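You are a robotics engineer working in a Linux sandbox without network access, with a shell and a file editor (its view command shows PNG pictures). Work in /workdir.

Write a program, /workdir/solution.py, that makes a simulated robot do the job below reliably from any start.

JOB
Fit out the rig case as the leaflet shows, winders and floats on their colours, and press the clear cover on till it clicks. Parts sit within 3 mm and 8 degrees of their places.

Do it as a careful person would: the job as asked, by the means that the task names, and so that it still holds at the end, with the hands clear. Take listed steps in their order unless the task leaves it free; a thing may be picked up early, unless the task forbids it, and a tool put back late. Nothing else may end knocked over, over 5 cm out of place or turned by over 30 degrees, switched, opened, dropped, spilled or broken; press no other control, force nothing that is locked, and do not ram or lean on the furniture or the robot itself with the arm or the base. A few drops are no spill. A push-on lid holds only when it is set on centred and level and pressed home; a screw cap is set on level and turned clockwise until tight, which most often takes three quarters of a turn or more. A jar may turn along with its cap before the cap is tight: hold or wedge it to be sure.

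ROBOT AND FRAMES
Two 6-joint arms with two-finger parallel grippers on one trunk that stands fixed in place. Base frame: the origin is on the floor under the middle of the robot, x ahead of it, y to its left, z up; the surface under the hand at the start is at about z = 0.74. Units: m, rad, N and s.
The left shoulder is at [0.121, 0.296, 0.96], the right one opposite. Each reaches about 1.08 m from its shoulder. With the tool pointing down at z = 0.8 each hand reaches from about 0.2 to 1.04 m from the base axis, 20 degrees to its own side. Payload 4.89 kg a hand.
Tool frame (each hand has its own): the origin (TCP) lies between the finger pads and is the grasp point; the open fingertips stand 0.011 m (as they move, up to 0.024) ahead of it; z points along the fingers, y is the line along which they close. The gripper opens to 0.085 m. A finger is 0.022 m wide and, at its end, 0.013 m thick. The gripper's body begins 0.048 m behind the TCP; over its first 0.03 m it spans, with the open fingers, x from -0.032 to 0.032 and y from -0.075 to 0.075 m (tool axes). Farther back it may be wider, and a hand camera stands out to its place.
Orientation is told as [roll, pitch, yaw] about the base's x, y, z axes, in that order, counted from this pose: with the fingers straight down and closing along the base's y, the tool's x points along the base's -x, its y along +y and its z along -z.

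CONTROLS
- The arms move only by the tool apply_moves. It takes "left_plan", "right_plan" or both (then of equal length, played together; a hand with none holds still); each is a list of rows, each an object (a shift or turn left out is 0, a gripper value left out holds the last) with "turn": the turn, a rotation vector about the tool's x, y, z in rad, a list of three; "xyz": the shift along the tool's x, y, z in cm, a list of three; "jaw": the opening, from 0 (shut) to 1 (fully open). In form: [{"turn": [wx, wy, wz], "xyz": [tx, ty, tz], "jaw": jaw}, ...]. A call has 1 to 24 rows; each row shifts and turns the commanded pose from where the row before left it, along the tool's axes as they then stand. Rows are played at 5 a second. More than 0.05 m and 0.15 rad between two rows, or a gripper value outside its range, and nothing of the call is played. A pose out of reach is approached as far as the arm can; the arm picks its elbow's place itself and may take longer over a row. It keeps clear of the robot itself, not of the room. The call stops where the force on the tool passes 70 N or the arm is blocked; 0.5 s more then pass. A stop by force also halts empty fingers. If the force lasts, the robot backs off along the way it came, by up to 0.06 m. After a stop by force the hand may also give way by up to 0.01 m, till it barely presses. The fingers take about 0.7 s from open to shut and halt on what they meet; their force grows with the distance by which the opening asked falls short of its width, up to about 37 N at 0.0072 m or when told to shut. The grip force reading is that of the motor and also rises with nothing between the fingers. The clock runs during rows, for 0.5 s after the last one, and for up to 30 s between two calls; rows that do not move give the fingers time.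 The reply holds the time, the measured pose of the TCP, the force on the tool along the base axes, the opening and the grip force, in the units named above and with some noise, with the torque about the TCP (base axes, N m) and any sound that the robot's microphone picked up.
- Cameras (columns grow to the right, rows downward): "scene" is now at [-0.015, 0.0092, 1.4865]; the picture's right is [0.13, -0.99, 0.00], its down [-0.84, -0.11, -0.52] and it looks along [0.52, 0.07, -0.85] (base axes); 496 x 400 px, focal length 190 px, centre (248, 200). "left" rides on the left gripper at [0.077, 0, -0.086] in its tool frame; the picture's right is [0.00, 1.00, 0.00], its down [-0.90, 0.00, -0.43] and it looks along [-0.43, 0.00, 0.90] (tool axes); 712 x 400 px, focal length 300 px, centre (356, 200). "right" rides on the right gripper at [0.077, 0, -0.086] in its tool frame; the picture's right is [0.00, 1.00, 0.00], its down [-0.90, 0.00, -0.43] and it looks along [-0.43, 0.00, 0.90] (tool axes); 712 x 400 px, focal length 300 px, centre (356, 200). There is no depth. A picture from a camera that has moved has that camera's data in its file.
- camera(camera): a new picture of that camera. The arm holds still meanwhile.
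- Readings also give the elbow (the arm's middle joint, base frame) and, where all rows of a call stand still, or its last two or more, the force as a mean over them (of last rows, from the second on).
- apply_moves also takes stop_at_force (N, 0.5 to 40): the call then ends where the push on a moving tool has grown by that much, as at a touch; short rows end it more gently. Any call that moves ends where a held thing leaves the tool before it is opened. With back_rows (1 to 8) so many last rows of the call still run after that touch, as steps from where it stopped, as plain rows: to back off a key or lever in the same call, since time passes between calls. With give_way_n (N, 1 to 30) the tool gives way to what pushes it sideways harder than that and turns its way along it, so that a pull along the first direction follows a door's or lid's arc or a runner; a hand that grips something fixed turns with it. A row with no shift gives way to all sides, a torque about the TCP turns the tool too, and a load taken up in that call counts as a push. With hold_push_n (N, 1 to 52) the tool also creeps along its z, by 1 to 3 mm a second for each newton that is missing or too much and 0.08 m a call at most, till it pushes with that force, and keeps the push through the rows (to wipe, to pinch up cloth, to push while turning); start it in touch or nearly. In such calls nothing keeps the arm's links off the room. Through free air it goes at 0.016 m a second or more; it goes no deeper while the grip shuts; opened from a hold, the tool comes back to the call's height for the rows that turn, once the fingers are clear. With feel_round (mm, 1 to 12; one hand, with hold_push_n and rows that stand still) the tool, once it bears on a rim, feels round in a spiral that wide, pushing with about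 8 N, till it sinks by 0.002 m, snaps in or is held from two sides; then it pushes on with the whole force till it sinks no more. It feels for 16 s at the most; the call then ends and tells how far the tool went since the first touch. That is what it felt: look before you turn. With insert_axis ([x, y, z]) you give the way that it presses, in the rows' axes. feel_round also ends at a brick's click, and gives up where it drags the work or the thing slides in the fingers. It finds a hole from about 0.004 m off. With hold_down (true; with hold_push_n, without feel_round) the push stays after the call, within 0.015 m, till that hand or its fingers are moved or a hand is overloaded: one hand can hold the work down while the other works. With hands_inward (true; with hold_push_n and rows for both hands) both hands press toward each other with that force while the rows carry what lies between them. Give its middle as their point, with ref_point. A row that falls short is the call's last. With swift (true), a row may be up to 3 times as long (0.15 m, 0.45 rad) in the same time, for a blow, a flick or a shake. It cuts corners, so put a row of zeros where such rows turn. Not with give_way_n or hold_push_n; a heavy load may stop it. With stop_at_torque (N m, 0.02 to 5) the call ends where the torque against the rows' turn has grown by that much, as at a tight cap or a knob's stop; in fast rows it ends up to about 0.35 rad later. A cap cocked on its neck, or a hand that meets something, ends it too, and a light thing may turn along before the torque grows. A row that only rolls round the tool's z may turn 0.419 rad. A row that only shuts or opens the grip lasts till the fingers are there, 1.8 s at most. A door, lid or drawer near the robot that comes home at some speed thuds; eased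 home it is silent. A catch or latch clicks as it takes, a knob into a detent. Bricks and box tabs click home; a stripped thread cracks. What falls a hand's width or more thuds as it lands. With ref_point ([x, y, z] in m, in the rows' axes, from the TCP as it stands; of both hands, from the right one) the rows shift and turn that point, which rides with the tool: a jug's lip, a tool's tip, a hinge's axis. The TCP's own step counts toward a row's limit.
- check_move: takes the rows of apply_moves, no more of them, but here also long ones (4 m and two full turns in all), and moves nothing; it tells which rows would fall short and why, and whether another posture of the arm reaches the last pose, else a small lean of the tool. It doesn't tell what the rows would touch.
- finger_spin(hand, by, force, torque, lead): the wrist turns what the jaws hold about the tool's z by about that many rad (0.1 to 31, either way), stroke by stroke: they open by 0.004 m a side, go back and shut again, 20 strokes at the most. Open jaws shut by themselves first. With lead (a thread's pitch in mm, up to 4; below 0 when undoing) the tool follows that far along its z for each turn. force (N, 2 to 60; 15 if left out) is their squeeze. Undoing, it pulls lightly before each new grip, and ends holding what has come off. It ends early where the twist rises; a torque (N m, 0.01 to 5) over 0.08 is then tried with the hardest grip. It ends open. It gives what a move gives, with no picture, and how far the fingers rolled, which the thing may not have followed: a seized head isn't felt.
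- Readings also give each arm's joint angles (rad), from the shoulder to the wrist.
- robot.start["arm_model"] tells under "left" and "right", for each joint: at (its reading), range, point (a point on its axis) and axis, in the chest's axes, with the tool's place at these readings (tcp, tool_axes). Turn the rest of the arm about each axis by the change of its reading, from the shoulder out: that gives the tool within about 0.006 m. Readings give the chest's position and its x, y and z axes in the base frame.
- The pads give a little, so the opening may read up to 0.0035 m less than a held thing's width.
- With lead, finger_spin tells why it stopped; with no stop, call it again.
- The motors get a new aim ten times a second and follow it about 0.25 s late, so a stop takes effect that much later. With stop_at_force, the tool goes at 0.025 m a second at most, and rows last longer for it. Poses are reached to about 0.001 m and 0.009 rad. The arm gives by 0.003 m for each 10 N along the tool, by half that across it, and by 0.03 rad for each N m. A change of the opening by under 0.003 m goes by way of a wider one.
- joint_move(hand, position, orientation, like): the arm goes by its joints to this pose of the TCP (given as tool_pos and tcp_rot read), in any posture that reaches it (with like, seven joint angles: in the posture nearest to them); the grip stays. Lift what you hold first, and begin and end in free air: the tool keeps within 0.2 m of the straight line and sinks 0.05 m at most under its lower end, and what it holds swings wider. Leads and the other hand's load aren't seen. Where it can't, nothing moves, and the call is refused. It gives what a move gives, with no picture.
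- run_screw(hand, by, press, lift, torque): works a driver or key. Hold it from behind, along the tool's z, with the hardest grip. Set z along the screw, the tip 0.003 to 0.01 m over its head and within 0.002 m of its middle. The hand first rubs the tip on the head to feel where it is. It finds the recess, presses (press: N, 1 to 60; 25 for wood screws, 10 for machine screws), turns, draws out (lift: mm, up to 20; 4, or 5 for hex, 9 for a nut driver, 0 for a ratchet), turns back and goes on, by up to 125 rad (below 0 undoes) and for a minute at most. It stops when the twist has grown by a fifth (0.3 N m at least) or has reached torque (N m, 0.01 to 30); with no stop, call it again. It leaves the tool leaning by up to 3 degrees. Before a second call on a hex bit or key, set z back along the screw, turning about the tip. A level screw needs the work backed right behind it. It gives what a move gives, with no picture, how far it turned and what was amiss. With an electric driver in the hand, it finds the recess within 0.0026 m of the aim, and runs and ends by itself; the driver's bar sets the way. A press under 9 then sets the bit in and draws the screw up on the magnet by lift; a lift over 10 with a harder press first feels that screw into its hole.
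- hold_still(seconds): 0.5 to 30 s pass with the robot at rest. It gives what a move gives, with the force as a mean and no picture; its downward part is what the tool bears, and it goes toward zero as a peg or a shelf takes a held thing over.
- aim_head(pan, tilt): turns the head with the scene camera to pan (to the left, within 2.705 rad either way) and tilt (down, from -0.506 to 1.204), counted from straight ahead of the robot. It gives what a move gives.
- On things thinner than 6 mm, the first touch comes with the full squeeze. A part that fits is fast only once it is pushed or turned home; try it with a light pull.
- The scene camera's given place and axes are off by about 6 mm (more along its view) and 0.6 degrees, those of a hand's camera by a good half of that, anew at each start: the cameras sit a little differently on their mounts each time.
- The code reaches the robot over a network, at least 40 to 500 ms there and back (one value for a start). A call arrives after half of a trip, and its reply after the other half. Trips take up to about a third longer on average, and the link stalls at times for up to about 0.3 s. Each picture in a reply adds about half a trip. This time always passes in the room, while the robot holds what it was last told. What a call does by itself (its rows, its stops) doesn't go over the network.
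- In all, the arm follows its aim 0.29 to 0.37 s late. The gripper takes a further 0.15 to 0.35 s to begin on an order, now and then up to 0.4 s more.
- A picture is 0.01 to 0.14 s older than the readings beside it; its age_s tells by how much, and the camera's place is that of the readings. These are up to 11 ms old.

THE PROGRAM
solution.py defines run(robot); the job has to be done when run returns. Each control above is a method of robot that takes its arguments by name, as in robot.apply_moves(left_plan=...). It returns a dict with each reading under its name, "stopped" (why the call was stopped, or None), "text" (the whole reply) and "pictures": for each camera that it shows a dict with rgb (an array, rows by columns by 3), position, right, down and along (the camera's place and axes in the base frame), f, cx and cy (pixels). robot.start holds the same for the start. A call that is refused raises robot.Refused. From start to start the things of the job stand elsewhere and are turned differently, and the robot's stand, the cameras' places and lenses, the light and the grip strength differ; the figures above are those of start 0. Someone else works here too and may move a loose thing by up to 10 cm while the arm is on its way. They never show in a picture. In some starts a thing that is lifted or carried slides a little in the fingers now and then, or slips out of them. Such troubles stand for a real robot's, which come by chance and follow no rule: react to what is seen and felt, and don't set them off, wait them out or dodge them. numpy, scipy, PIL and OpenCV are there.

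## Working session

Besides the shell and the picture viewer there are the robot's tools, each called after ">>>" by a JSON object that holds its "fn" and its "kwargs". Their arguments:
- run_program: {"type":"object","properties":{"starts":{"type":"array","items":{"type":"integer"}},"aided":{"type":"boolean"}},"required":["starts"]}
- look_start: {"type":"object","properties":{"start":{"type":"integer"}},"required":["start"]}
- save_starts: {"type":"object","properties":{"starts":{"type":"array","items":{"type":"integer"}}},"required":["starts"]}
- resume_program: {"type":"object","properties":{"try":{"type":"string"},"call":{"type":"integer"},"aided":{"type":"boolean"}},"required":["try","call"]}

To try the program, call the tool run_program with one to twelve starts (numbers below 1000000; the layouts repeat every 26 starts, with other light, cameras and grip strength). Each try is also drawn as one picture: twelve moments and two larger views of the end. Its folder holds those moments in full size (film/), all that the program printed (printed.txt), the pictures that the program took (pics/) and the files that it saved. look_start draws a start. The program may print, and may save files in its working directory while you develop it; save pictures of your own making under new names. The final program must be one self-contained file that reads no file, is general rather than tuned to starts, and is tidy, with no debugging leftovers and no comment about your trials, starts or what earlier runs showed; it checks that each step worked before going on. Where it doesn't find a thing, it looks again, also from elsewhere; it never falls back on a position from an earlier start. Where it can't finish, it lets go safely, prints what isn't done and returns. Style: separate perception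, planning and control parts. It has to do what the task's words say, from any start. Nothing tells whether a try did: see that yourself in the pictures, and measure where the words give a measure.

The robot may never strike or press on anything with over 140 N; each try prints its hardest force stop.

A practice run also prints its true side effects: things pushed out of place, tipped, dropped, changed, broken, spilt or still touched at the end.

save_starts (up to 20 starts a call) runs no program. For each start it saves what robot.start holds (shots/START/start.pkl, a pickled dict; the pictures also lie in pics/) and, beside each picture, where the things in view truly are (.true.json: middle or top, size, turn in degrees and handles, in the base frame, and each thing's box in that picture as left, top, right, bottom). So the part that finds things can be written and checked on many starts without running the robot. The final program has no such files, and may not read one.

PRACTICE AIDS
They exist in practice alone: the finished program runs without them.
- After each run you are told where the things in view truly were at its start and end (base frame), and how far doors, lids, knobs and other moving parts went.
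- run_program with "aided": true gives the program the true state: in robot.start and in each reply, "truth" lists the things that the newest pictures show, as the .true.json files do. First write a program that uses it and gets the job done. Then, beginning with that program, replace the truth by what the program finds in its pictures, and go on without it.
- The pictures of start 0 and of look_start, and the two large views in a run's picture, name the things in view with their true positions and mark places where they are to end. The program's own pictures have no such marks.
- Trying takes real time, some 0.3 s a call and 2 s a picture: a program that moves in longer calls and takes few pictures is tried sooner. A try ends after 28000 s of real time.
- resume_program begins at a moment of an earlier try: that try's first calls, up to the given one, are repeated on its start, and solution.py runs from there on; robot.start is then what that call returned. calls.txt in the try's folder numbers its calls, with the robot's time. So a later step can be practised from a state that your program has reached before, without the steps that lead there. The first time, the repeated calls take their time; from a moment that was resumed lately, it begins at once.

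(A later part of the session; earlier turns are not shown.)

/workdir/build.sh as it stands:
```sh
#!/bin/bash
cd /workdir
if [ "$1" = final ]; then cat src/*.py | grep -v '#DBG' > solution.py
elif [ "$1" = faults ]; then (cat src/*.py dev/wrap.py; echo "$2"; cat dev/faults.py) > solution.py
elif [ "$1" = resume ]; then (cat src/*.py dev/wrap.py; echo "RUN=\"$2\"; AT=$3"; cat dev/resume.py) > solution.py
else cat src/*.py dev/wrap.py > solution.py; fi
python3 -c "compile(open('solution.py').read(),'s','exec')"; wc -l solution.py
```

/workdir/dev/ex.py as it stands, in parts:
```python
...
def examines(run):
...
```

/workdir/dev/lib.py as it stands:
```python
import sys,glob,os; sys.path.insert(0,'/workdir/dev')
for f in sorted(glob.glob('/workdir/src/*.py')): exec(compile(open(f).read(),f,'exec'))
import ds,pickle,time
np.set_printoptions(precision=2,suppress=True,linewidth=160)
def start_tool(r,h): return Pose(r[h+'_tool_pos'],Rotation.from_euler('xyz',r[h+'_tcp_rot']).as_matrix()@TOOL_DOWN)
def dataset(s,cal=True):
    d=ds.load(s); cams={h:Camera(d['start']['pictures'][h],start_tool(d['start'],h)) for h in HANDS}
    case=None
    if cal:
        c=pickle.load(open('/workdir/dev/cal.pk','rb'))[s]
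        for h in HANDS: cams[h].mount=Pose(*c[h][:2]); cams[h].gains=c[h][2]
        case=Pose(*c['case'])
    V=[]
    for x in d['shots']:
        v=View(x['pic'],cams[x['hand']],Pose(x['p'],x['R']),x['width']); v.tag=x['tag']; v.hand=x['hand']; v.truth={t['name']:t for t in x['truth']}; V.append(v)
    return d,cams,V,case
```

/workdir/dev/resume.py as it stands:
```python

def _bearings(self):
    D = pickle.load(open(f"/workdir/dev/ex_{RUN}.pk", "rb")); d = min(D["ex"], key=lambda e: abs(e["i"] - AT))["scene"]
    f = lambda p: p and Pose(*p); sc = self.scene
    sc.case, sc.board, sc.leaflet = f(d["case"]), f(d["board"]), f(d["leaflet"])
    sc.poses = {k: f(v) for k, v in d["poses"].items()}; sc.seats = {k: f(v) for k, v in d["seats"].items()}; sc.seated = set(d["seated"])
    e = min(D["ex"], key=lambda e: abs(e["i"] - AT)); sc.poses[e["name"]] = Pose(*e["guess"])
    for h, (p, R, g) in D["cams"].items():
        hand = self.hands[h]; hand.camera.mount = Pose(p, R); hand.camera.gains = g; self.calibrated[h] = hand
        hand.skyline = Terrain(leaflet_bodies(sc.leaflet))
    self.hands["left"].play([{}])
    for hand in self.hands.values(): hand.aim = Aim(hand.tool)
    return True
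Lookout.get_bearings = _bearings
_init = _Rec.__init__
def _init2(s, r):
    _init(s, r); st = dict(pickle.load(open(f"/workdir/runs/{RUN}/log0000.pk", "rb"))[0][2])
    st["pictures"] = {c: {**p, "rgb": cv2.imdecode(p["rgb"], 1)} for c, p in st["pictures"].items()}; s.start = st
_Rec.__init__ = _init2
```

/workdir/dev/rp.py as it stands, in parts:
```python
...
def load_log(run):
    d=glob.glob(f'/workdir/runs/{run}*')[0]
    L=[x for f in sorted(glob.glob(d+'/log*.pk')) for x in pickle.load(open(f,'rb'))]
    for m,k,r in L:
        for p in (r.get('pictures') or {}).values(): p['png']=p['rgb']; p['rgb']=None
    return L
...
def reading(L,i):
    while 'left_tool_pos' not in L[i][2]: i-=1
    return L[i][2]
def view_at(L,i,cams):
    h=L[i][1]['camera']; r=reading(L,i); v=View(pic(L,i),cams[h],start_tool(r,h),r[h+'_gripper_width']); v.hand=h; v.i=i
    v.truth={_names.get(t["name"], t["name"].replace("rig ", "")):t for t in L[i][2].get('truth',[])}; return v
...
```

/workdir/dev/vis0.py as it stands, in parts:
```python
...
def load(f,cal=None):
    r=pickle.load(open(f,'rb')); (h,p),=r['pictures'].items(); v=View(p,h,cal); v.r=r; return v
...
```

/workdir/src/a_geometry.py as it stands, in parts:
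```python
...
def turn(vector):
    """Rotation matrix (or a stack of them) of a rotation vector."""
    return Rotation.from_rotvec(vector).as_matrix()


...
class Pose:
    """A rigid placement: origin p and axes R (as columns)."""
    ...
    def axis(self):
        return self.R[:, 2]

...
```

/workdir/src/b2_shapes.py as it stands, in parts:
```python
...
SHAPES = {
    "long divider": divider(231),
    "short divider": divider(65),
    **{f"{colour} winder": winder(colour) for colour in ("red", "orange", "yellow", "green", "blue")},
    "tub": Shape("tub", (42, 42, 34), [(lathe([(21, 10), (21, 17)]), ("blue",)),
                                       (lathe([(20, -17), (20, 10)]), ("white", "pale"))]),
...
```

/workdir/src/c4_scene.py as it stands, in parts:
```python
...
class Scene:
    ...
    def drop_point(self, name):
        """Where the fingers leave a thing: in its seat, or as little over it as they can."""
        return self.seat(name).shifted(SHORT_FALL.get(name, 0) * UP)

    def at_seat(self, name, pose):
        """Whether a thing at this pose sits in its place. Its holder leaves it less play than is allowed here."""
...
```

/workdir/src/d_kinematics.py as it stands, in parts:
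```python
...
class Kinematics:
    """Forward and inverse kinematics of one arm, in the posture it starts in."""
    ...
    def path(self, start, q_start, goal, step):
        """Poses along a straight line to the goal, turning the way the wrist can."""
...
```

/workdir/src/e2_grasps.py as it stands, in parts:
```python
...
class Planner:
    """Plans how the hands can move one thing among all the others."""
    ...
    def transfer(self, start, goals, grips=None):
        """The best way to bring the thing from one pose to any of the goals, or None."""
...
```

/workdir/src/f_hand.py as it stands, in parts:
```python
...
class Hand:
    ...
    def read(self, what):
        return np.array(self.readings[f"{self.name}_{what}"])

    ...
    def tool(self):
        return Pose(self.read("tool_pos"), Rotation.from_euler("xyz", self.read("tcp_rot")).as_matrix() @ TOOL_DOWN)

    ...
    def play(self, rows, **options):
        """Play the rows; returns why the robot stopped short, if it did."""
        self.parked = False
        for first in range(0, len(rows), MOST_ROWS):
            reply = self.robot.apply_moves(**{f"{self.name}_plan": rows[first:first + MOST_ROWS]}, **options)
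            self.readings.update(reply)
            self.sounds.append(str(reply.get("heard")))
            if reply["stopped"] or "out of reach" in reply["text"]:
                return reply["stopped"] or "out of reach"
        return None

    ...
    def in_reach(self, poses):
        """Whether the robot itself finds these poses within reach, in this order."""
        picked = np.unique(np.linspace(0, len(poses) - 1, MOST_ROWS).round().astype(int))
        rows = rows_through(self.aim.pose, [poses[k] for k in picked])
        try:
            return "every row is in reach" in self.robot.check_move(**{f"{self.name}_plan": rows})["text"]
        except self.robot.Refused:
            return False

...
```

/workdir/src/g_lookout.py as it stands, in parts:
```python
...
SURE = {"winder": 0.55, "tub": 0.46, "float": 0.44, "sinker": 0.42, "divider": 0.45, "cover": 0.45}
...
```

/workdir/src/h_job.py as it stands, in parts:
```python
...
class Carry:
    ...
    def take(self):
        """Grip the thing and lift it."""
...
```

```bash
cd /workdir; cat dev/ex.py; cat > dev/t_sw.py <<'E'
exec(open('/workdir/dev/ex.py').read())
_sw=swept_width
for run in sys.argv[1:]:
    L=load_log(run); r=L[0][2]; chest=Pose(r["chest position"], np.array(r["chest axes"]).T)
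    arms={h:Kinematics(r['arm_model'][h],chest) for h in ('left','right')}
    n=0
    for e in examines(run):
        nm=e['name']
        if not SHAPES[nm].round or e['pose'] is None or e['got'][0]<SURE[SHAPES[nm].kind]: continue
        sc=e['sc']; sc.poses[nm]=e['pose']
        if sc.at_seat(nm,e['pose']): continue
        out=[]
        for f in (lambda *a:0,_sw):
            swept_width=f; t=Planner(arms,sc,nm).transfer(e['pose'],[sc.drop_point(nm)])
            out.append(t and (round(t.cost,1),round(t.take.opening*1000),round(t.grip.width*1000),round(t.take.tool.R[2,1],2)))
        n+=1
        if out[0]!=out[1]: print(run,e['i'],nm,'tilt',round(np.degrees(np.arccos(e['pose'].axis[2].clip(-1,1)))),out,flush=True)
    print(run,n)
E
(timeout 560 python3 dev/t_sw.py 020_start29 020_start33 020_start52 020_start92 021_start115 021_start118 021_start120 021_start122 021_start129 > /tmp/a.txt 2>&1 &  timeout 560 python3 dev/t_sw.py 022_start135 022_start136 022_start139 022_start141 023_start157 023_start178 023_start180 024_start173 026_start17 > /tmp/b.txt 2>&1; wait); cat /tmp/a.txt /tmp/b.txt | sed 's/np.float64//g' | cut -c1-170
```

```text
exec(open('/workdir/dev/rp.py').read())
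def unplain(d):
    f=lambda p: p and Pose(*p); sc=Scene(); sc.case,sc.board,sc.leaflet=f(d['case']),f(d['board']),f(d['leaflet'])
    sc.poses={k:f(v) for k,v in d['poses'].items()}; sc.seats={k:f(v) for k,v in d['seats'].items()}; sc.seated=set(d['seated']); return sc
def examines(run):
    D=pickle.load(open(f'/workdir/dev/ex_{run}.pk','rb')); L=load_log(run); cams={}
    for h,(p,R,g) in D['cams'].items():
        c=Camera.__new__(Camera); c.mount=c.given=Pose(p,R); c.gains=g; cams[h]=c
    r=L[0][2]; chest=Pose(r["chest position"], np.array(r["chest axes"]).T); arms={h:Kinematics(r["arm_model"][h],chest) for h in HANDS}
    for e in D['ex']:
        idx=shots(L,e['i']-14,e['i'])[-2:]
        e['views']=lambda idx=idx:[view_at(L,i,cams) for i in idx]; e['sc']=unplain(e['scene']); e['guess']=Pose(*e['guess']); e['pose']=e['got'][1] and Pose(*e['got'][1]); e['arms']=arms; e['run']=run; e['L']=L; e['cams']=cams
        yield e
020_start29 2
020_start33 1
020_start52 0
020_start92 0
Traceback (most recent call last):
  File "/workdir/dev/t_sw.py", line 4, in <module>
    L=load_log(run); r=L[0][2]; chest=Pose(r["chest position"], np.array(r["chest axes"]).T)
                       ~^^^
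IndexError: list index out of range
022_start135 19
022_start136 14
022_start139 15
022_start141 23
023_start157 18
023_start178 16
023_start180 16
024_start173 13
026_start17 1
```

```bash
cd /workdir; timeout 500 python3 dev/dump.py 031_start333 /workdir/dev/sol_031.py 150 && python3 dev/t_sw.py 031_start333 | sed 's/np.float64//g'; df -h /workdir | tail -1; ./build.sh; cp solution.py dev/sol_032.py
```

```text
031_start333 4 150 of 603
031_start333 142 red winder tilt 60 [((12.5), 21, 16, (0.49)), None]
031_start333 1
/dev/vda        252G   11G   72G  13% /
2546 solution.py
```

>>> {"fn": "run_program", "kwargs": {"starts": [359,320,321,322,323,324,325,326,327,328], "aided": true}}

```text
start 359: the program ran to its end; ended at 1380 s after 862 calls; force stops 0; side effects: case small on the floor; picture: runs/032_start359/film.png
truly, at the start (base frame, m): rig case middle [0.356, -0.195, 0.752], turned -84.0 degrees; long divider middle [0.44, 0.145, 0.77], turned -90.0 degrees; short divider middle [0.315, 0.215, 0.77], turned -90.0 degrees; red rig winder middle [0.504, -0.05, 0.766], turned 145.0 degrees; orange rig winder middle [0.444, 0.343, 0.766], turned -89.0 degrees; yellow rig winder middle [0.648, 0.279, 0.766], turned 96.0 degrees; green rig winder middle [0.403, -0.005, 0.775], turned 139.0 degrees; blue rig winder middle [0.535, 0.121, 0.775], turned 93.0 degrees; spare hook tub middle [0.297, 0.302, 0.766], turned 120.0 degrees; large sinker middle [0.62, 0.019, 0.762], turned 63.0 degrees; orange float middle [0.243, 0.018, 0.767], turned 172.0 degrees; white float middle [0.406, 0.22, 0.776], turned 47.0 degrees; clear cover middle [0.569, -0.199, 0.782], turned -101.0 degrees; case parts board middle [0.42, 0.145, 0.753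], turned -90.0 degrees; case leaflet middle [0.8, -0.119, 0.873], turned -92.0 degrees
truly, at the end (base frame, m): rig case middle [0.355, -0.195, 0.752], turned -84.0 degrees; long divider middle [0.355, -0.195, 0.766], turned -84.0 degrees; short divider middle [0.322, -0.216, 0.766], turned -174.0 degrees; red rig winder middle [0.38, -0.094, 0.771], turned 96.0 degrees; orange rig winder middle [0.385, -0.128, 0.771], turned -84.0 degrees; yellow rig winder middle [0.387, -0.162, 0.771], turned 96.0 degrees; green rig winder middle [0.392, -0.196, 0.771], turned 96.0 degrees; blue rig winder middle [0.395, -0.23, 0.771], turned 96.0 degrees; spare hook tub middle [0.399, -0.279, 0.762], turned 62.0 degrees; medium sinker middle [0.312, -0.143, 0.765], turned 131.0 degrees; large sinker middle [0.316, -0.184, 0.767], turned 101.0 degrees; orange float middle [0.323, -0.248, 0.772], turned -160.0 degrees; white float middle [0.327, -0.29, 0.772], turned -42.0 degrees; clear cover middle [0.569, -0.199, 0.782], turned -101.0 degrees
tub: it slipped out of the fingers
small sinker: it slipped out of the fingers
small sinker: it slipped out of the fingers
small sinker: it can't be found
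small sinker: it can't be found
small sinker: it can't be found
Not in place: small sinker, cover

start 320: the program ran to its end; ended at 1190 s after 662 calls; force stops 0; side effects: none; picture: runs/032_start320/film.png
truly, at the start (base frame, m): rig case middle [0.453, -0.217, 0.752], turned 90.0 degrees; long divider middle [0.54, 0.195, 0.77], turned -90.0 degrees; short divider middle [0.415, 0.265, 0.77], turned -90.0 degrees; red rig winder middle [0.373, 0.387, 0.766], turned 118.0 degrees; orange rig winder middle [0.498, 0.174, 0.775], turned 84.0 degrees; yellow rig winder middle [0.728, -0.003, 0.766], turned -31.0 degrees; green rig winder middle [0.449, 0.318, 0.775], turned -26.0 degrees; blue rig winder middle [0.763, 0.295, 0.766], turned 34.0 degrees; spare hook tub middle [0.362, 0.129, 0.762], turned -56.0 degrees; small sinker middle [0.521, 0.399, 0.758], turned -124.0 degrees; medium sinker middle [0.389, 0.253, 0.769], turned 15.0 degrees; large sinker middle [0.352, 0.082, 0.751], turned -102.0 degrees; orange float middle [0.492, -0.017, 0.767], turned 113.0 degrees; white float middle [0.601, 0.352, 0.776], turned -177.0 degrees; clear cover middle [0.643, -0.193, 0.782], turned -96.0 degrees; case parts board middle [0.52, 0.195, 0.753], turned -90.0 degrees
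truly, at the end (base frame, m): rig case middle [0.453, -0.216, 0.752], turned 90.0 degrees; long divider middle [0.453, -0.217, 0.766], turned -90.0 degrees; short divider middle [0.488, -0.198, 0.766], turned 180.0 degrees; red rig winder middle [0.416, -0.313, 0.771], turned 90.0 degrees; orange rig winder middle [0.416, -0.279, 0.771], turned 90.0 degrees; yellow rig winder middle [0.417, -0.245, 0.771], turned -90.0 degrees; green rig winder middle [0.417, -0.211, 0.771], turned -90.0 degrees; blue rig winder middle [0.418, -0.177, 0.771], turned 90.0 degrees; spare hook tub middle [0.418, -0.129, 0.762], turned -59.0 degrees; small sinker middle [0.49, -0.31, 0.763], turned 167.0 degrees; medium sinker middle [0.49, -0.273, 0.765], turned -43.0 degrees; large sinker middle [0.491, -0.231, 0.767], turned -39.0 degrees; orange float middle [0.491, -0.167, 0.772], turned 64.0 degrees; white float middle [0.491, -0.125, 0.772], turned 133.0 degrees; clear cover middle [0.453, -0.216, 0.794], turned -90.0 degrees
long divider: it slipped out of the fingers
orange winder: it slipped out of the fingers
The rig case is fitted out and closed.

start 321: the program ran to its end; ended at 1097 s after 656 calls; force stops 0; side effects: none; picture: runs/032_start321/film.png
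truly, at the start (base frame, m): rig case middle [0.347, -0.313, 0.752], turned -99.0 degrees; long divider middle [0.44, 0.095, 0.77], turned -90.0 degrees; short divider middle [0.315, 0.165, 0.77], turned -90.0 degrees; red rig winder middle [0.424, 0.281, 0.766], turned -84.0 degrees; orange rig winder middle [0.602, 0.087, 0.766], turned 75.0 degrees; yellow rig winder middle [0.303, 0.087, 0.775], turned -169.0 degrees; green rig winder middle [0.281, -0.073, 0.775], turned -119.0 degrees; blue rig winder middle [0.617, 0.257, 0.748], turned -167.0 degrees; spare hook tub middle [0.605, -0.021, 0.757], turned -102.0 degrees; medium sinker middle [0.595, 0.028, 0.76], turned -92.0 degrees; large sinker middle [0.618, 0.183, 0.762], turned -62.0 degrees; orange float middle [0.453, 0.24, 0.776], turned -73.0 degrees; white float middle [0.613, -0.105, 0.767], turned 142.0 degrees; clear cover middle [0.55, -0.304, 0.782], turned -95.0 degrees; case parts board middle [0.42, 0.095, 0.753], turned -90.0 degrees; case leaflet middle [0.783, -0.1, 0.873], turned -96.0 degrees
truly, at the end (base frame, m): rig case middle [0.348, -0.315, 0.752], turned -99.0 degrees; long divider middle [0.348, -0.315, 0.766], turned -99.0 degrees; short divider middle [0.31, -0.328, 0.766], turned -9.0 degrees; red rig winder middle [0.397, -0.225, 0.771], turned -99.0 degrees; orange rig winder middle [0.393, -0.258, 0.771], turned 81.0 degrees; yellow rig winder middle [0.387, -0.293, 0.771], turned -99.0 degrees; green rig winder middle [0.383, -0.327, 0.771], turned -99.0 degrees; blue rig winder middle [0.378, -0.36, 0.771], turned 81.0 degrees; spare hook tub middle [0.37, -0.408, 0.762], turned -158.0 degrees; small sinker middle [0.324, -0.217, 0.763], turned 9.0 degrees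; medium sinker middle [0.319, -0.254, 0.765], turned -42.0 degrees; large sinker middle [0.312, -0.294, 0.767], turned -114.0 degrees; orange float middle [0.302, -0.359, 0.772], turned -162.0 degrees; white float middle [0.296, -0.4, 0.772], turned 115.0 degrees; clear cover middle [0.348, -0.315, 0.794], turned 81.0 degrees
long divider: it slipped out of the fingers
small sinker: it slipped out of the fingers
cover: it slipped out of the fingers
cover: it slipped out of the fingers
The rig case is fitted out and closed.

start 322: the program ran to its end; ended at 952 s after 609 calls; force stops 0; side effects: none; picture: runs/032_start322/film.png
truly, at the start (base frame, m): rig case middle [0.41, -0.26, 0.752], turned -96.0 degrees; long divider middle [0.49, 0.095, 0.77], turned -90.0 degrees; short divider middle [0.365, 0.165, 0.77], turned -90.0 degrees; red rig winder middle [0.296, -0.147, 0.766], turned -6.0 degrees; orange rig winder middle [0.429, 0.187, 0.775], turned 98.0 degrees; yellow rig winder middle [0.665, 0.211, 0.766], turned -85.0 degrees; green rig winder middle [0.334, 0.246, 0.775], turned 19.0 degrees; blue rig winder middle [0.317, -0.012, 0.766], turned -12.0 degrees; spare hook tub middle [0.365, 0.025, 0.766], turned -90.0 degrees; large sinker middle [0.403, 0.277, 0.762], turned -41.0 degrees; orange float middle [0.357, 0.101, 0.776], turned -41.0 degrees; white float middle [0.307, 0.095, 0.767], turned -121.0 degrees; clear cover middle [0.602, -0.365, 0.782], turned -93.0 degrees; case leaflet middle [0.821, -0.19, 0.873], turned -95.0 degrees; red beaded hook middle [0.559, -0.562, 0.756], turned -76.0 degrees; case parts board middle [0.47, 0.095, 0.753], turned -90.0 degrees
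truly, at the end (base frame, m): rig case middle [0.41, -0.26, 0.752], turned -95.0 degrees; long divider middle [0.41, -0.26, 0.766], turned -95.0 degrees; short divider middle [0.374, -0.275, 0.766], turned 175.0 degrees; red rig winder middle [0.454, -0.167, 0.771], turned -95.0 degrees; orange rig winder middle [0.452, -0.201, 0.771], turned 85.0 degrees; yellow rig winder middle [0.449, -0.235, 0.771], turned -95.0 degrees; green rig winder middle [0.446, -0.269, 0.771], turned -95.0 degrees; blue rig winder middle [0.443, -0.302, 0.771], turned -95.0 degrees; spare hook tub middle [0.44, -0.35, 0.762], turned -133.0 degrees; small sinker middle [0.381, -0.164, 0.763], turned 70.0 degrees; medium sinker middle [0.378, -0.201, 0.765], turned -18.0 degrees; large sinker middle [0.374, -0.242, 0.767], turned -45.0 degrees; orange float middle [0.367, -0.307, 0.772], turned -1.0 degrees; white float middle [0.364, -0.348, 0.772], turned 145.0 degrees; clear cover middle [0.41, -0.26, 0.794], turned -95.0 degrees
medium sinker: it slipped out of the fingers
medium sinker: it slipped out of the fingers
medium sinker: it slipped out of the fingers
The rig case is fitted out and closed.

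start 323: the program ran to its end; ended at 856 s after 541 calls; force stops 0; side effects: none; picture: runs/032_start323/film.png
truly, at the start (base frame, m): rig case middle [0.341, -0.322, 0.752], turned -88.0 degrees; long divider middle [0.44, 0.045, 0.77], turned -90.0 degrees; short divider middle [0.315, 0.115, 0.77], turned -90.0 degrees; red rig winder middle [0.601, 0.07, 0.766], turned 170.0 degrees; orange rig winder middle [0.293, 0.035, 0.775], turned -83.0 degrees; yellow rig winder middle [0.638, 0.155, 0.766], turned -95.0 degrees; green rig winder middle [0.255, -0.028, 0.766], turned 47.0 degrees; blue rig winder middle [0.558, 0.072, 0.775], turned -10.0 degrees; spare hook tub middle [0.606, -0.007, 0.757], turned -114.0 degrees; large sinker middle [0.615, -0.136, 0.762], turned 176.0 degrees; orange float middle [0.535, 0.225, 0.767], turned 36.0 degrees; white float middle [0.549, -0.031, 0.776], turned 161.0 degrees; clear cover middle [0.542, -0.321, 0.782], turned -88.0 degrees; case leaflet middle [0.762, -0.118, 0.873], turned -94.0 degrees; case parts board middle [0.42, 0.045, 0.753], turned -90.0 degrees
truly, at the end (base frame, m): rig case middle [0.341, -0.319, 0.752], turned -87.0 degrees; long divider middle [0.34, -0.319, 0.766], turned -87.0 degrees; short divider middle [0.306, -0.338, 0.766], turned 3.0 degrees; red rig winder middle [0.372, -0.22, 0.771], turned 93.0 degrees; orange rig winder middle [0.373, -0.254, 0.771], turned -87.0 degrees; yellow rig winder middle [0.375, -0.288, 0.771], turned -87.0 degrees; green rig winder middle [0.377, -0.322, 0.771], turned 93.0 degrees; blue rig winder middle [0.379, -0.356, 0.771], turned 93.0 degrees; spare hook tub middle [0.381, -0.403, 0.762], turned -148.0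 degrees; small sinker middle [0.298, -0.227, 0.763], turned -102.0 degrees; medium sinker middle [0.3, -0.264, 0.765], turned 179.0 degrees; large sinker middle [0.302, -0.306, 0.767], turned 157.0 degrees; orange float middle [0.305, -0.37, 0.772], turned -35.0 degrees; white float middle [0.307, -0.412, 0.772], turned 110.0 degrees; clear cover middle [0.341, -0.319, 0.794], turned -87.0 degrees
small sinker: it slipped out of the fingers
The rig case is fitted out and closed.

start 324: the program ran to its end; ended at 791 s after 509 calls; force stops 0; side effects: none; picture: runs/032_start324/film.png
truly, at the start (base frame, m): rig case middle [0.388, -0.245, 0.752], turned -95.0 degrees; long divider middle [0.489, 0.111, 0.77], turned -88.0 degrees; short divider middle [0.362, 0.176, 0.77], turned -88.0 degrees; red rig winder middle [0.674, 0.002, 0.766], turned 18.0 degrees; orange rig winder middle [0.445, -0.05, 0.775], turned -11.0 degrees; yellow rig winder middle [0.585, 0.271, 0.775], turned -48.0 degrees; green rig winder middle [0.576, -0.039, 0.775], turned -57.0 degrees; blue rig winder middle [0.288, 0.137, 0.748], turned 74.0 degrees; spare hook tub middle [0.366, -0.06, 0.766], turned 0.0 degrees; medium sinker middle [0.692, 0.063, 0.76], turned -148.0 degrees; large sinker middle [0.434, 0.263, 0.771], turned -114.0 degrees; orange float middle [0.336, 0.245, 0.776], turned 104.0 degrees; white float middle [0.42, 0.058, 0.776], turned 143.0 degrees; clear cover middle [0.574, -0.237, 0.782], turned -92.0 degrees; case parts board middle [0.469, 0.11, 0.753], turned -88.0 degrees; case leaflet middle [0.85, -0.158, 0.873], turned -86.0 degrees
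truly, at the end (base frame, m): rig case middle [0.387, -0.244, 0.752], turned -95.0 degrees; long divider middle [0.387, -0.243, 0.766], turned -95.0 degrees; short divider middle [0.35, -0.258, 0.766], turned -5.0 degrees; red rig winder middle [0.431, -0.151, 0.771], turned 85.0 degrees; orange rig winder middle [0.429, -0.185, 0.771], turned 85.0 degrees; yellow rig winder middle [0.425, -0.218, 0.771], turned -95.0 degrees; green rig winder middle [0.423, -0.251, 0.771], turned -95.0 degrees; blue rig winder middle [0.419, -0.286, 0.771], turned -95.0 degrees; spare hook tub middle [0.415, -0.333, 0.762], turned 29.0 degrees; small sinker middle [0.358, -0.148, 0.763], turned 162.0 degrees; medium sinker middle [0.355, -0.184, 0.765], turned 143.0 degrees; large sinker middle [0.351, -0.226, 0.767], turned -167.0 degrees; orange float middle [0.345, -0.29, 0.772], turned 19.0 degrees; white float middle [0.341, -0.332, 0.772], turned 125.0 degrees; clear cover middle [0.387, -0.244, 0.794], turned -95.0 degrees
The rig case is fitted out and closed.

start 325: the program ran to its end; ended at 808 s after 523 calls; force stops 0; side effects: none; picture: runs/032_start325/film.png
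truly, at the start (base frame, m): rig case middle [0.38, -0.232, 0.752], turned -89.0 degrees; long divider middle [0.479, 0.109, 0.77], turned -92.0 degrees; short divider middle [0.356, 0.182, 0.77], turned -92.0 degrees; red rig winder middle [0.356, 0.271, 0.775], turned -160.0 degrees; orange rig winder middle [0.467, -0.088, 0.754], turned 50.0 degrees; yellow rig winder middle [0.333, -0.049, 0.775], turned -159.0 degrees; green rig winder middle [0.391, 0.036, 0.775], turned -13.0 degrees; blue rig winder middle [0.694, 0.005, 0.766], turned 156.0 degrees; spare hook tub middle [0.58, 0.257, 0.766], turned 110.0 degrees; small sinker middle [0.554, -0.085, 0.758], turned -55.0 degrees; medium sinker middle [0.633, 0.166, 0.76], turned 124.0 degrees; large sinker middle [0.7, 0.226, 0.762], turned 124.0 degrees; orange float middle [0.693, -0.143, 0.767], turned 81.0 degrees; white float middle [0.496, 0.266, 0.776], turned 142.0 degrees; clear cover middle [0.622, -0.332, 0.782], turned 109.0 degrees; case parts board middle [0.459, 0.109, 0.753], turned -92.0 degrees
truly, at the end (base frame, m): rig case middle [0.378, -0.23, 0.752], turned -89.0 degrees; long divider middle [0.378, -0.23, 0.766], turned -89.0 degrees; short divider middle [0.342, -0.248, 0.766], turned -179.0 degrees; red rig winder middle [0.412, -0.132, 0.771], turned 91.0 degrees; orange rig winder middle [0.413, -0.166, 0.771], turned 91.0 degrees; yellow rig winder middle [0.413, -0.2, 0.771], turned 91.0 degrees; green rig winder middle [0.414, -0.234, 0.771], turned -89.0 degrees; blue rig winder middle [0.414, -0.268, 0.771], turned 91.0 degrees; spare hook tub middle [0.415, -0.316, 0.762], turned 63.0 degrees; small sinker middle [0.337, -0.137, 0.763], turned -49.0 degrees;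 medium sinker middle [0.338, -0.174, 0.765], turned 42.0 degrees; large sinker middle [0.339, -0.215, 0.767], turned 70.0 degrees; orange float middle [0.34, -0.28, 0.772], turned 32.0 degrees; white float middle [0.341, -0.322, 0.772], turned 92.0 degrees; clear cover middle [0.378, -0.23, 0.794], turned 91.0 degrees
The rig case is fitted out and closed.

start 326: the program ran to its end; ended at 1143 s after 776 calls; force stops 0; side effects: none; picture: runs/032_start326/film.png
truly, at the start (base frame, m): rig case middle [0.295, -0.295, 0.752], turned -79.0 degrees; long divider middle [0.39, 0.045, 0.77], turned -90.0 degrees; short divider middle [0.265, 0.115, 0.77], turned -90.0 degrees; red rig winder middle [0.204, 0.13, 0.766], turned 145.0 degrees; orange rig winder middle [0.562, 0.06, 0.766], turned 37.0 degrees; yellow rig winder middle [0.305, 0.194, 0.775], turned 172.0 degrees; green rig winder middle [0.502, -0.013, 0.775], turned 12.0 degrees; blue rig winder middle [0.563, 0.139, 0.766], turned 82.0 degrees; spare hook tub middle [0.249, 0.039, 0.766], turned 115.0 degrees; small sinker middle [0.506, 0.238, 0.758], turned 112.0 degrees; medium sinker middle [0.314, -0.15, 0.751], turned 174.0 degrees; large sinker middle [0.577, -0.008, 0.762], turned -57.0 degrees; orange float middle [0.565, -0.072, 0.767], turned -77.0 degrees; white float middle [0.181, 0.0, 0.767], turned -24.0 degrees; clear cover middle [0.49, -0.328, 0.782], turned -93.0 degrees; case parts board middle [0.37, 0.045, 0.753], turned -90.0 degrees
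truly, at the end (base frame, m): rig case middle [0.294, -0.296, 0.752], turned -79.0 degrees; long divider middle [0.294, -0.297, 0.766], turned -79.0 degrees; short divider middle [0.262, -0.321, 0.766], turned -169.0 degrees; red rig winder middle [0.31, -0.195, 0.771], turned 101.0 degrees; orange rig winder middle [0.316, -0.227, 0.771], turned 101.0 degrees; yellow rig winder middle [0.323, -0.261, 0.771], turned 101.0 degrees; green rig winder middle [0.329, -0.295, 0.771], turned 101.0 degrees; blue rig winder middle [0.337, -0.328, 0.771], turned 101.0 degrees; spare hook tub middle [0.346, -0.375, 0.762], turned 166.0 degrees; small sinker middle [0.239, -0.212, 0.763], turned 61.0 degrees; medium sinker middle [0.27, -0.111, 0.758], turned -150.0 degrees; large sinker middle [0.254, -0.289, 0.767], turned -98.0 degrees; orange float middle [0.266, -0.353, 0.772], turned -116.0 degrees; white float middle [0.274, -0.394, 0.772], turned -50.0 degrees; clear cover middle [0.49, -0.328, 0.782], turned -93.0 degrees
medium sinker: the fingers can't get at it
medium sinker: the fingers can't get at it
medium sinker: the fingers can't get at it
Not in place: medium sinker, cover

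start 327: the program ran to its end; ended at 1191 s after 691 calls; force stops 0; side effects: none; picture: runs/032_start327/film.png
truly, at the start (base frame, m): rig case middle [0.282, -0.23, 0.752], turned 78.0 degrees; long divider middle [0.39, 0.195, 0.77], turned -90.0 degrees; short divider middle [0.265, 0.265, 0.77], turned -90.0 degrees; red rig winder middle [0.561, 0.008, 0.766], turned 124.0 degrees; orange rig winder middle [0.556, 0.09, 0.766], turned 113.0 degrees; yellow rig winder middle [0.516, 0.328, 0.755], turned -180.0 degrees; green rig winder middle [0.4, 0.35, 0.775], turned -110.0 degrees; blue rig winder middle [0.343, 0.298, 0.775], turned -97.0 degrees; spare hook tub middle [0.278, 0.171, 0.766], turned 23.0 degrees; medium sinker middle [0.206, 0.067, 0.749], turned 86.0 degrees; large sinker middle [0.251, 0.397, 0.751], turned 176.0 degrees; orange float middle [0.35, 0.227, 0.776], turned -76.0 degrees; white float middle [0.416, 0.049, 0.776], turned -43.0 degrees; clear cover middle [0.507, -0.16, 0.782], turned -92.0 degrees; case leaflet middle [0.719, -0.055, 0.873], turned -84.0 degrees; red beaded hook middle [0.459, -0.462, 0.756], turned -76.0 degrees
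truly, at the end (base frame, m): rig case middle [0.285, -0.229, 0.752], turned 78.0 degrees; long divider middle [0.285, -0.228, 0.766], turned -102.0 degrees; short divider middle [0.323, -0.219, 0.766], turned 168.0 degrees; red rig winder middle [0.228, -0.315, 0.771], turned 78.0 degrees; orange rig winder middle [0.236, -0.282, 0.771], turned 77.0 degrees; yellow rig winder middle [0.244, -0.25, 0.771], turned -102.0 degrees; green rig winder middle [0.25, -0.215, 0.771], turned -102.0 degrees; blue rig winder middle [0.258, -0.183, 0.771], turned -102.0 degrees; spare hook tub middle [0.268, -0.136, 0.762], turned -4.0 degrees; small sinker middle [0.301, -0.328, 0.763], turned -77.0 degrees; medium sinker middle [0.31, -0.291, 0.765], turned 78.0 degrees; large sinker middle [0.319, -0.252, 0.767], turned 105.0 degrees; orange float middle [0.332, -0.188, 0.772], turned -63.0 degrees; white float middle [0.341, -0.147, 0.772], turned -49.0 degrees; clear cover middle [0.285, -0.229, 0.794], turned -102.0 degrees
The rig case is fitted out and closed.

start 328: the program ran to its end; ended at 854 s after 585 calls; force stops 0; side effects: none; picture: runs/032_start328/film.png
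truly, at the start (base frame, m): rig case middle [0.287, -0.142, 0.752], turned -92.0 degrees; long divider middle [0.39, 0.195, 0.77], turned -90.0 degrees; short divider middle [0.265, 0.265, 0.77], turned -90.0 degrees; red rig winder middle [0.575, 0.214, 0.766], turned -75.0 degrees; orange rig winder middle [0.563, 0.095, 0.766], turned -67.0 degrees; yellow rig winder middle [0.506, 0.347, 0.775], turned -179.0 degrees; green rig winder middle [0.615, 0.311, 0.766], turned 171.0 degrees; blue rig winder middle [0.418, 0.291, 0.775], turned -176.0 degrees; spare hook tub middle [0.234, 0.335, 0.766], turned 10.0 degrees; large sinker middle [0.217, 0.206, 0.762], turned -98.0 degrees; orange float middle [0.409, 0.36, 0.776], turned -47.0 degrees; white float middle [0.317, 0.232, 0.776], turned -7.0 degrees; clear cover middle [0.491, -0.153, 0.782], turned -77.0 degrees; case leaflet middle [0.729, -0.092, 0.873], turned -89.0 degrees
truly, at the end (base frame, m): rig case middle [0.287, -0.14, 0.752], turned -92.0 degrees; long divider middle [0.287, -0.14, 0.766], turned -92.0 degrees; short divider middle [0.251, -0.156, 0.766], turned 178.0 degrees; red rig winder middle [0.326, -0.044, 0.771], turned -92.0 degrees; orange rig winder middle [0.326, -0.078, 0.771], turned -92.0 degrees; yellow rig winder middle [0.325, -0.112, 0.771], turned 88.0 degrees; green rig winder middle [0.323, -0.146, 0.771], turned 88.0 degrees; blue rig winder middle [0.322, -0.18, 0.771], turned 88.0 degrees; spare hook tub middle [0.319, -0.227, 0.762], turned 40.0 degrees; small sinker middle [0.252, -0.046, 0.763], turned -35.0 degrees; medium sinker middle [0.251, -0.082, 0.765], turned 65.0 degrees; large sinker middle [0.249, -0.123, 0.767], turned -93.0 degrees; orange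 float middle [0.247, -0.189, 0.772], turned -147.0 degrees; white float middle [0.246, -0.231, 0.772], turned -48.0 degrees; clear cover middle [0.287, -0.14, 0.794], turned -92.0 degrees
The rig case is fitted out and closed.
```

```bash
cd /workdir; grep -n -E "small sinker|plan|width|felt" runs/032_start359/log.txt | sed -E 's/ +/ /g' | awk '/examine small/{f=1} f' | head -40 | cut -c1-170; echo; grep -n -E "medium sinker|plan|width|drag|set down|board" runs/032_start326/log.txt | sed -E 's/ +/ /g' | awk '/examine medium/{f=1} f' | head -40 | cut -c1-170;  grep -n "survey medium" runs/032_start326/log.txt
```

```text
134: [383] examine small sinker 0.72 at [264.8 217.2 758. ] tilt 0.0 yaw 45.2 | err [-0.2 -0.8 0. ] true tilt 0 yaw -93.0
137: plan right 3.2 0.0 refused 0
138: [389] confirm small sinker 0.48 at [265. 217.5 758. ] tilt 0.0 yaw 45.3 | err [-0. -0.5 0. ] true tilt 0 yaw -93.0
139: width 0.014 0.014 23.2
140: [393] gripped small sinker 0.00 at [265.6 216.7 758. ] tilt 0.0 yaw 60.2 | err [-0.4 -0.3 0. ] true tilt 1 yaw -93.0
142: [394] lost small sinker 0.00 at [265.3 217. 840.5] tilt 179.7 yaw -119.5 | err [-8.7 4. 86.5] true tilt 61 yaw -85.0
143:small sinker: it slipped out of the fingers
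144: [402] examine small sinker 0.64 at [274.8 212.4 752.8] tilt 62.2 yaw 60.1 | err [ 0.8 -0.6 -1.2] true tilt 61 yaw -85.0
145: plan left 12.8 4.5 refused 1
146: plan right 14.9 4.5 refused 1
147: plan right 17.5 4.5 refused 1
148: plan left 17.4 4.5 refused 1
149: plan right 10.5 3.0 refused 0
150: [436] confirm small sinker 0.55 at [275.1 213. 752.8] tilt 62.2 yaw 63.1 | err [ 1.1 -0. -1.2] true tilt 61 yaw -85.0
151: width 0.014 0.014 22.2
152: [439] gripped small sinker 0.00 at [274.8 213.1 752.8] tilt 62.2 yaw -2.6 | err [ 0.8 0.1 -1.2] true tilt 61 yaw -85.0
155: [440] lost small sinker 0.00 at [276. 213.2 855.6] tilt 150.7 yaw 177.6 | err [136. -15.8 820.6] true tilt 148 yaw -58.0
157:small sinker: it slipped out of the fingers
158: [447] examine small sinker 0.14 at [273. 203. 747.] tilt 90.0 yaw -82.2 | err [ 435. -216. 740.] true tilt 90 yaw -124.0
159: [456] sighted small sinker 0.38 at [223.9 150. 747. ] tilt 90.0 yaw -115.4 | err [ 385.9 -269. 740. ] true tilt 90 yaw -124.0
160: [462] examine small sinker 0.15 at [229.6 132. 747. ] tilt 90.0 yaw -112.9 | err [ 391.6 -287. 740. ] true tilt 90 yaw -124.0
161: [462] sighted small sinker 0.38 at [223.9 149.7 747. ] tilt 90.0 yaw -112.1 | err [ 385.9 -269.3 740. ] true tilt 90 yaw -124.0
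162: [468] examine small sinker 0.15 at [229.4 138.6 747. ] tilt 90.0 yaw -174.4 | err [ 391.4 -280.4 740. ] true tilt 90 yaw -124.0
163: [468] sighted small sinker 0.30 at [225.1 198.3 747. ] tilt 90.0 yaw -90.2 | err [ 387.1 -220.7 740. ] true tilt 90 yaw -124.0
164: [488] sighted small sinker 0.42 at [ 413.2 -182.6 752. ] tilt 90.0 yaw -103.6 | err [ 575.2 -601.6 745. ] true tilt 90 yaw -124.0
166: [494] examine small sinker 0.51 at [ 410.5 -212. 786.2] tilt 124.9 yaw -169.4 | err [ 572.5 -631. 779.2] true tilt 90 yaw -124.0
168: [500] examine small sinker none
169: [500] sighted small sinker 0.31 at [ 409.8 -135. 747. ] tilt 90.0 yaw -91.6 | err [ 571.8 -554. 740. ] true tilt 90 yaw -124.0
170: [500] sighted small sinker 0.26 at [225.5 -65. 747. ] tilt 90.0 yaw -95.3 | err [ 387.5 -484. 740. ] true tilt 90 yaw -124.0
171: [520] sighted small sinker 0.37 at [616.3 20.1 758. ] tilt 0.0 yaw -0.5 | err [ 778.3 -398.9 751. ] true tilt 90 yaw -124.0
172: [526] examine small sinker none
173: [526] sighted small sinker 0.23 at [173.7 -90.2 747. ] tilt 90.0 yaw 71.2 | err [ 335.7 -509.2 740. ] true tilt 90 yaw -124.0
174: [526] sighted small sinker 0.22 at [185.4 32.9 747. ] tilt 90.0 yaw 177.0 | err [ 347.4 -386.1 740. ] true tilt 90 yaw -124.0
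176: eye small sinker [False, False, False, False, False]
177: [541] sighted small sinker 0.53 at [ 307.6 -105.1 763. ] tilt 0.0 yaw 4.2 | err [ 469.6 -524.1 756. ] true tilt 90 yaw -124.0
179: eye small sinker [False, False]
180: [547] examine small sinker none
181: [547] sighted small sinker 0.50 at [ 311.4 -143.4 759.8] tilt 148.7 yaw -13.9 | err [ 473.4 -562.4 752.8] true tilt 90 yaw -124.0
183: [553] examine small sinker none
184: [553] sighted small sinker 0.50 at [ 311.4 -110.7 776. ] tilt 27.1 yaw -62.9 | err [ 473.4 -529.7 769. ] true tilt 90 yaw -124.0

132: [352] examine medium sinker 0.58 at [ 313.2 -149.2 749. ] tilt 90.0 yaw -84.7 | err [ 1.2 -0.2 -2. ] true tilt 83 yaw 172.0
134: plan left 8.7 3.0 refused 0
135: [358] confirm medium sinker 0.41 at [ 312.7 -149.8 749. ] tilt 90.0 yaw -87.4 | err [ 0.7 -0.8 -2. ] true tilt 83 yaw 172.0
136: width 0.0176 0.018000000000000002 34.2
137: [361] gripped medium sinker 0.00 at [ 312.7 -149.1 749. ] tilt 90.0 yaw -96.4 | err [-0.3 -0.1 -2. ] true tilt 83 yaw 175.0
138: set down False [ 0.13 -0.4 0.1 ]
139: [374] examine medium sinker 0.88 at [ 270.1 -111.3 758. ] tilt 90.0 yaw -67.9 | err [ 0.1 -0.3 -0. ] true tilt 90 yaw -150.0
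140: plan left 11.1 2.5 refused 1
141: plan left 11.2 2.5 refused 1
142: plan left 11.2 2.5 refused 1
143: plan left 11.1 2.5 refused 1
144: plan left 11.6 2.5 refused 1
145: plan left 11.1 2.5 refused 1
146: plan left 11.2 2.5 refused 1
147: plan left 11.9 2.5 refused 1
148: plan left 11.0 2.5 refused 1
149: plan left 11.6 2.5 refused 1
150: plan left 11.1 2.5 refused 1
151: plan left 11.8 2.5 refused 1
152: plan left 11.8 2.5 refused 1
153: plan left 12.5 4.5 refused 1
154:medium sinker: the fingers can't get at it
156: plan left 4.7 0.0 refused 0
158: width 0.0215 0.022 35.0
169: plan left 4.5 0.0 refused 0
171: width 0.025 0.025 34.7
182: plan left 7.0 0.0 refused 0
184: width 0.0246 0.025 34.7
209: [581] examine medium sinker 0.81 at [ 270.3 -111.4 758. ] tilt 90.0 yaw -57.9 | err [ 0.3 -0.4 -0. ] true tilt 90 yaw -150.0
210: plan left 11.1 2.5 refused 1
211: plan left 11.2 2.5 refused 1
212: plan left 11.2 2.5 refused 1
213: plan left 11.1 2.5 refused 1
214: plan left 11.6 2.5 refused 1
215: plan left 11.1 2.5 refused 1
216: plan left 11.2 2.5 refused 1
217: plan left 11.9 2.5 refused 1
218: plan left 11.0 2.5 refused 1
219: plan left 11.6 2.5 refused 1
220: plan left 11.1 2.5 refused 1
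17:  [81] survey medium sinker 0.00 at [ 314.5 -150.   749. ] tilt 90.0 yaw -93.0 | err [ 0.5 -0.  -2. ] true tilt 84 yaw 174.0
```

```bash
cd /workdir; cat > dev/t_calls.py <<'E'
exec(open('/workdir/dev/rp.py').read())
L=load_log(sys.argv[1]); import re
for i in range(int(sys.argv[2]),int(sys.argv[3])+1):
    m,k,r=L[i]; h=[x for x in k if x.endswith('_plan')]
    if m=='check_move': print(i,m,h,len(k[h[0]]),r['text'][:int(sys.argv[4]) if len(sys.argv)>4 else 250].replace('\n',' '))
    elif m=='apply_moves':
        hh=h[0][:-5]; print(i,m,hh,len(k[h[0]]),{a:b for a,b in k.items() if a not in h},'t',r['time'],np.round(np.array(r[hh+'_tool_pos'])*1000,1),'w',r[hh+'_gripper_width'],r['stopped'],r.get('heard'))
    else: print(i,m,k)
E
python3 dev/t_calls.py 032_start359 390 396; python3 dev/t_calls.py 032_start359 436 442;  python3 dev/t_calls.py 032_start326 374 392 420
```

```text
390 apply_moves right 13 {'stop_at_force': 4} t 635.0 [263.6 217.5 800.9] w 0.0321 None None
391 apply_moves right 2 {} t 636.2 [264.8 217.4 802.2] w 0.0321 None None
392 apply_moves right 12 {'stop_at_force': 3} t 639.4 [265.8 217.2 776.5] w 0.0321 None None
393 apply_moves right 2 {} t 641.2 [265.9 217.2 776.3] w 0.014 None None
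394 apply_moves right 8 {} t 643.4 [265.3 217.  840.5] w 0.0003 stopped in row 8 (right hand): the held thing left the tool; the commanded pose is now the measured one None
395 apply_moves right 2 {} t 644.8 [265.3 217.1 841. ] w 0.0079 None None
396 apply_moves right 2 {} t 646.0 [265.3 217.2 856.3] w 0.0079 None None
436 camera {'camera': 'right'}
437 apply_moves right 14 {'stop_at_force': 4} t 691.9 [276.1 212.6 797.3] w 0.0321 None None
438 apply_moves right 12 {'stop_at_force': 3} t 695.1 [276.7 213.  772.8] w 0.0321 None None
439 apply_moves right 2 {} t 697.1 [276.8 213.  772.9] w 0.014 None None
440 apply_moves right 8 {} t 699.5 [276.  213.2 855.6] w 0.0001 stopped in row 8 (right hand): the held thing left the tool; the commanded pose is now the measured one thud
441 apply_moves right 2 {} t 701.1 [276.  213.1 855.3] w 0.008 None thud
442 check_move ['right_plan'] 10 every row is in reach
374 camera {'camera': 'left'}
375 apply_moves left 2 {} t 633.4 [ 270.  -110.2  865.2] w 0.0368 None None
376 check_move ['left_plan'] 18 every row is in reach
377 check_move ['left_plan'] 17 left hand would fall short: row 17 (row 17: the arm would meet the robot's body; short by 0.045 m and 0.0 rad; no clear posture reaches the last pose from here; it does with the tool turned by [0.105, 0.419, -0.297] rad about the base axes)
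378 check_move ['left_plan'] 19 left hand would fall short: row 19 (row 19: the arm would meet the robot's body; short by 0.046 m and 0.0 rad; no clear posture reaches the last pose from here; it does with the tool turned by [0.105, 0.419, -0.297] rad about the base axes)
379 check_move ['left_plan'] 22 left hand would fall short: row 22 (row 22: the arm would meet the robot's body; short by 0.045 m and 0.0 rad; no clear posture reaches the last pose from here; it does with the tool turned by [0.105, 0.419, -0.297] rad about the base axes)
380 apply_moves left 2 {} t 640.8 [ 270.  -110.2  865.1] w 0.0368 None None
381 check_move ['left_plan'] 18 every row is in reach
382 check_move ['left_plan'] 19 left hand would fall short: row 19 (row 19: the arm would meet the robot's body; short by 0.029 m and 0.0 rad; no clear posture reaches the last pose from here; it does with the tool turned by [-0.087, 0.14, -0.209] rad about the base axes)
383 check_move ['left_plan'] 21 left hand would fall short: row 21 (row 21: the arm would meet the robot's body; short by 0.028 m and 0.0 rad; no clear posture reaches the last pose from here; it does with the tool turned by [-0.087, 0.14, -0.209] rad about the base axes)
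384 check_move ['left_plan'] 24 left hand would fall short: row 24 (row 24: the arm would meet the robot's body; short by 0.026 m and 0.0 rad; no clear posture reaches the last pose from here; it does with the tool turned by [-0.087, 0.14, -0.209] rad about the base axes)
385 apply_moves left 2 {} t 646.0 [ 270.  -110.2  865.2] w 0.0368 None None
386 check_move ['left_plan'] 18 every row is in reach
387 check_move ['left_plan'] 15 left hand would fall short: row 15 (row 15: the arm would meet the robot's body; short by 0.044 m and 0.0 rad; no clear posture reaches the last pose from here; it does with the tool turned by [0.262, 0.454, 0.0] rad about the base axes)
388 check_move ['left_plan'] 18 left hand would fall short: row 18 (row 18: the arm would meet the robot's body; short by 0.045 m and 0.0 rad; no clear posture reaches the last pose from here; it does with the tool turned by [0.262, 0.454, 0.0] rad about the base axes)
389 check_move ['left_plan'] 21 left hand would fall short: row 21 (row 21: the arm would meet the robot's body; short by 0.046 m and 0.0 rad; no clear posture reaches the last pose from here; it does with the tool turned by [0.262, 0.454, 0.0] rad about the base axes)
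390 apply_moves left 2 {} t 650.8 [ 270.  -110.2  865.2] w 0.0368 None None
391 check_move ['left_plan'] 18 every row is in reach
392 check_move ['left_plan'] 19 left hand would fall short: row 19 (row 19: the arm would meet the robot's body; short by 0.029 m and 0.0 rad; another posture of the arm reaches the last pose)
```

```bash
cd /workdir; ls runs | tr '\n' ' ' | cut -c1-1500; echo; cat > dev/t_ref.py <<'E'
exec(open('/workdir/dev/rp.py').read())
import re
out=[]
for d in sorted(glob.glob('/workdir/runs/0[23]*')):
    if not glob.glob(d+'/log*.pk'): continue
    run=os.path.basename(d)
    try: L=[x for f in sorted(glob.glob(d+'/log*.pk')) for x in pickle.load(open(f,'rb'))]
    except Exception: continue
    r0=L[0][2]
    if 'arm_model' not in r0: continue
    for i,(m,k,r) in enumerate(L):
        if m!='check_move': continue
        h=[x for x in k if x.endswith('_plan')][0][:-5]; rd=reading(L,i-1); p=start_tool(rd,h); P=[]
        for row in k[h+'_plan']:
            p=p@Pose(np.array(row.get('xyz',[0,0,0]))/100,turn(row.get('turn',[0,0,0]))); P.append((p.p,p.R))
        out.append(dict(run=run,i=i,h=h,P=P,text=r['text'],q=rd[h+'_joint angles'],w=rd[h+'_gripper_width'],other=rd[('left' if h=='right' else 'right')+'_tool_pos']))
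    model=(r0['arm_model'],r0['chest position'],r0['chest axes'])
pickle.dump((out,model),open('/workdir/dev/checks.pk','wb')); print(len(out),sum('every row' not in o['text'] for o in out))
E
timeout 570 python3 dev/t_ref.py
```

```text
002_start1 004_start0 005_start0 006_start0 006_start24 006_start5 007_start0 007_start3 008_start24 009_start27 009_start43 010_start27 011_start26 011_start28 011_start30 011_start31 011_start34 011_start38 011_start39 011_start40 011_start41 011_start48 011_start50 012_start0 012_start1 013_start0 013_start7 014_start0 014_start1 014_start2 015_start14 015_start22 016_start53 016_start66 016_start67 016_start69 017_start52 017_start54 017_start56 017_start60 017_start71 017_start76 017_start92 017_start95 018_start0 019_start0 020_start29 020_start33 020_start52 020_start92 021_start104 021_start107 021_start109 021_start110 021_start111 021_start114 021_start115 021_start118 021_start120 021_start122 021_start124 021_start129 022_start133 022_start135 022_start136 022_start137 022_start139 022_start140 022_start141 022_start142 022_start143 022_start146 022_start148 022_start150 023_start157 023_start158 023_start160 023_start164 023_start171 023_start173 023_start175 023_start177 023_start178 023_start179 023_start180 023_start181 024_start136 024_start139 024_start140 024_start141 024_start146 024_start150 024_start157 024_start160 024_start173 024_start178 024_start179 024_start180 025_start180 026_start0 026_start1 026_start17 026_start24 026_start3 026_start4 026_start6 026_start9 027_start208 027_start209 027_start210 027_start211 027_start212 027_start213 027_start214 027_start215 027_start216 027_start217 028_start214 028_start218 028_start219 028_start240 028_sta

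15686 1171
```

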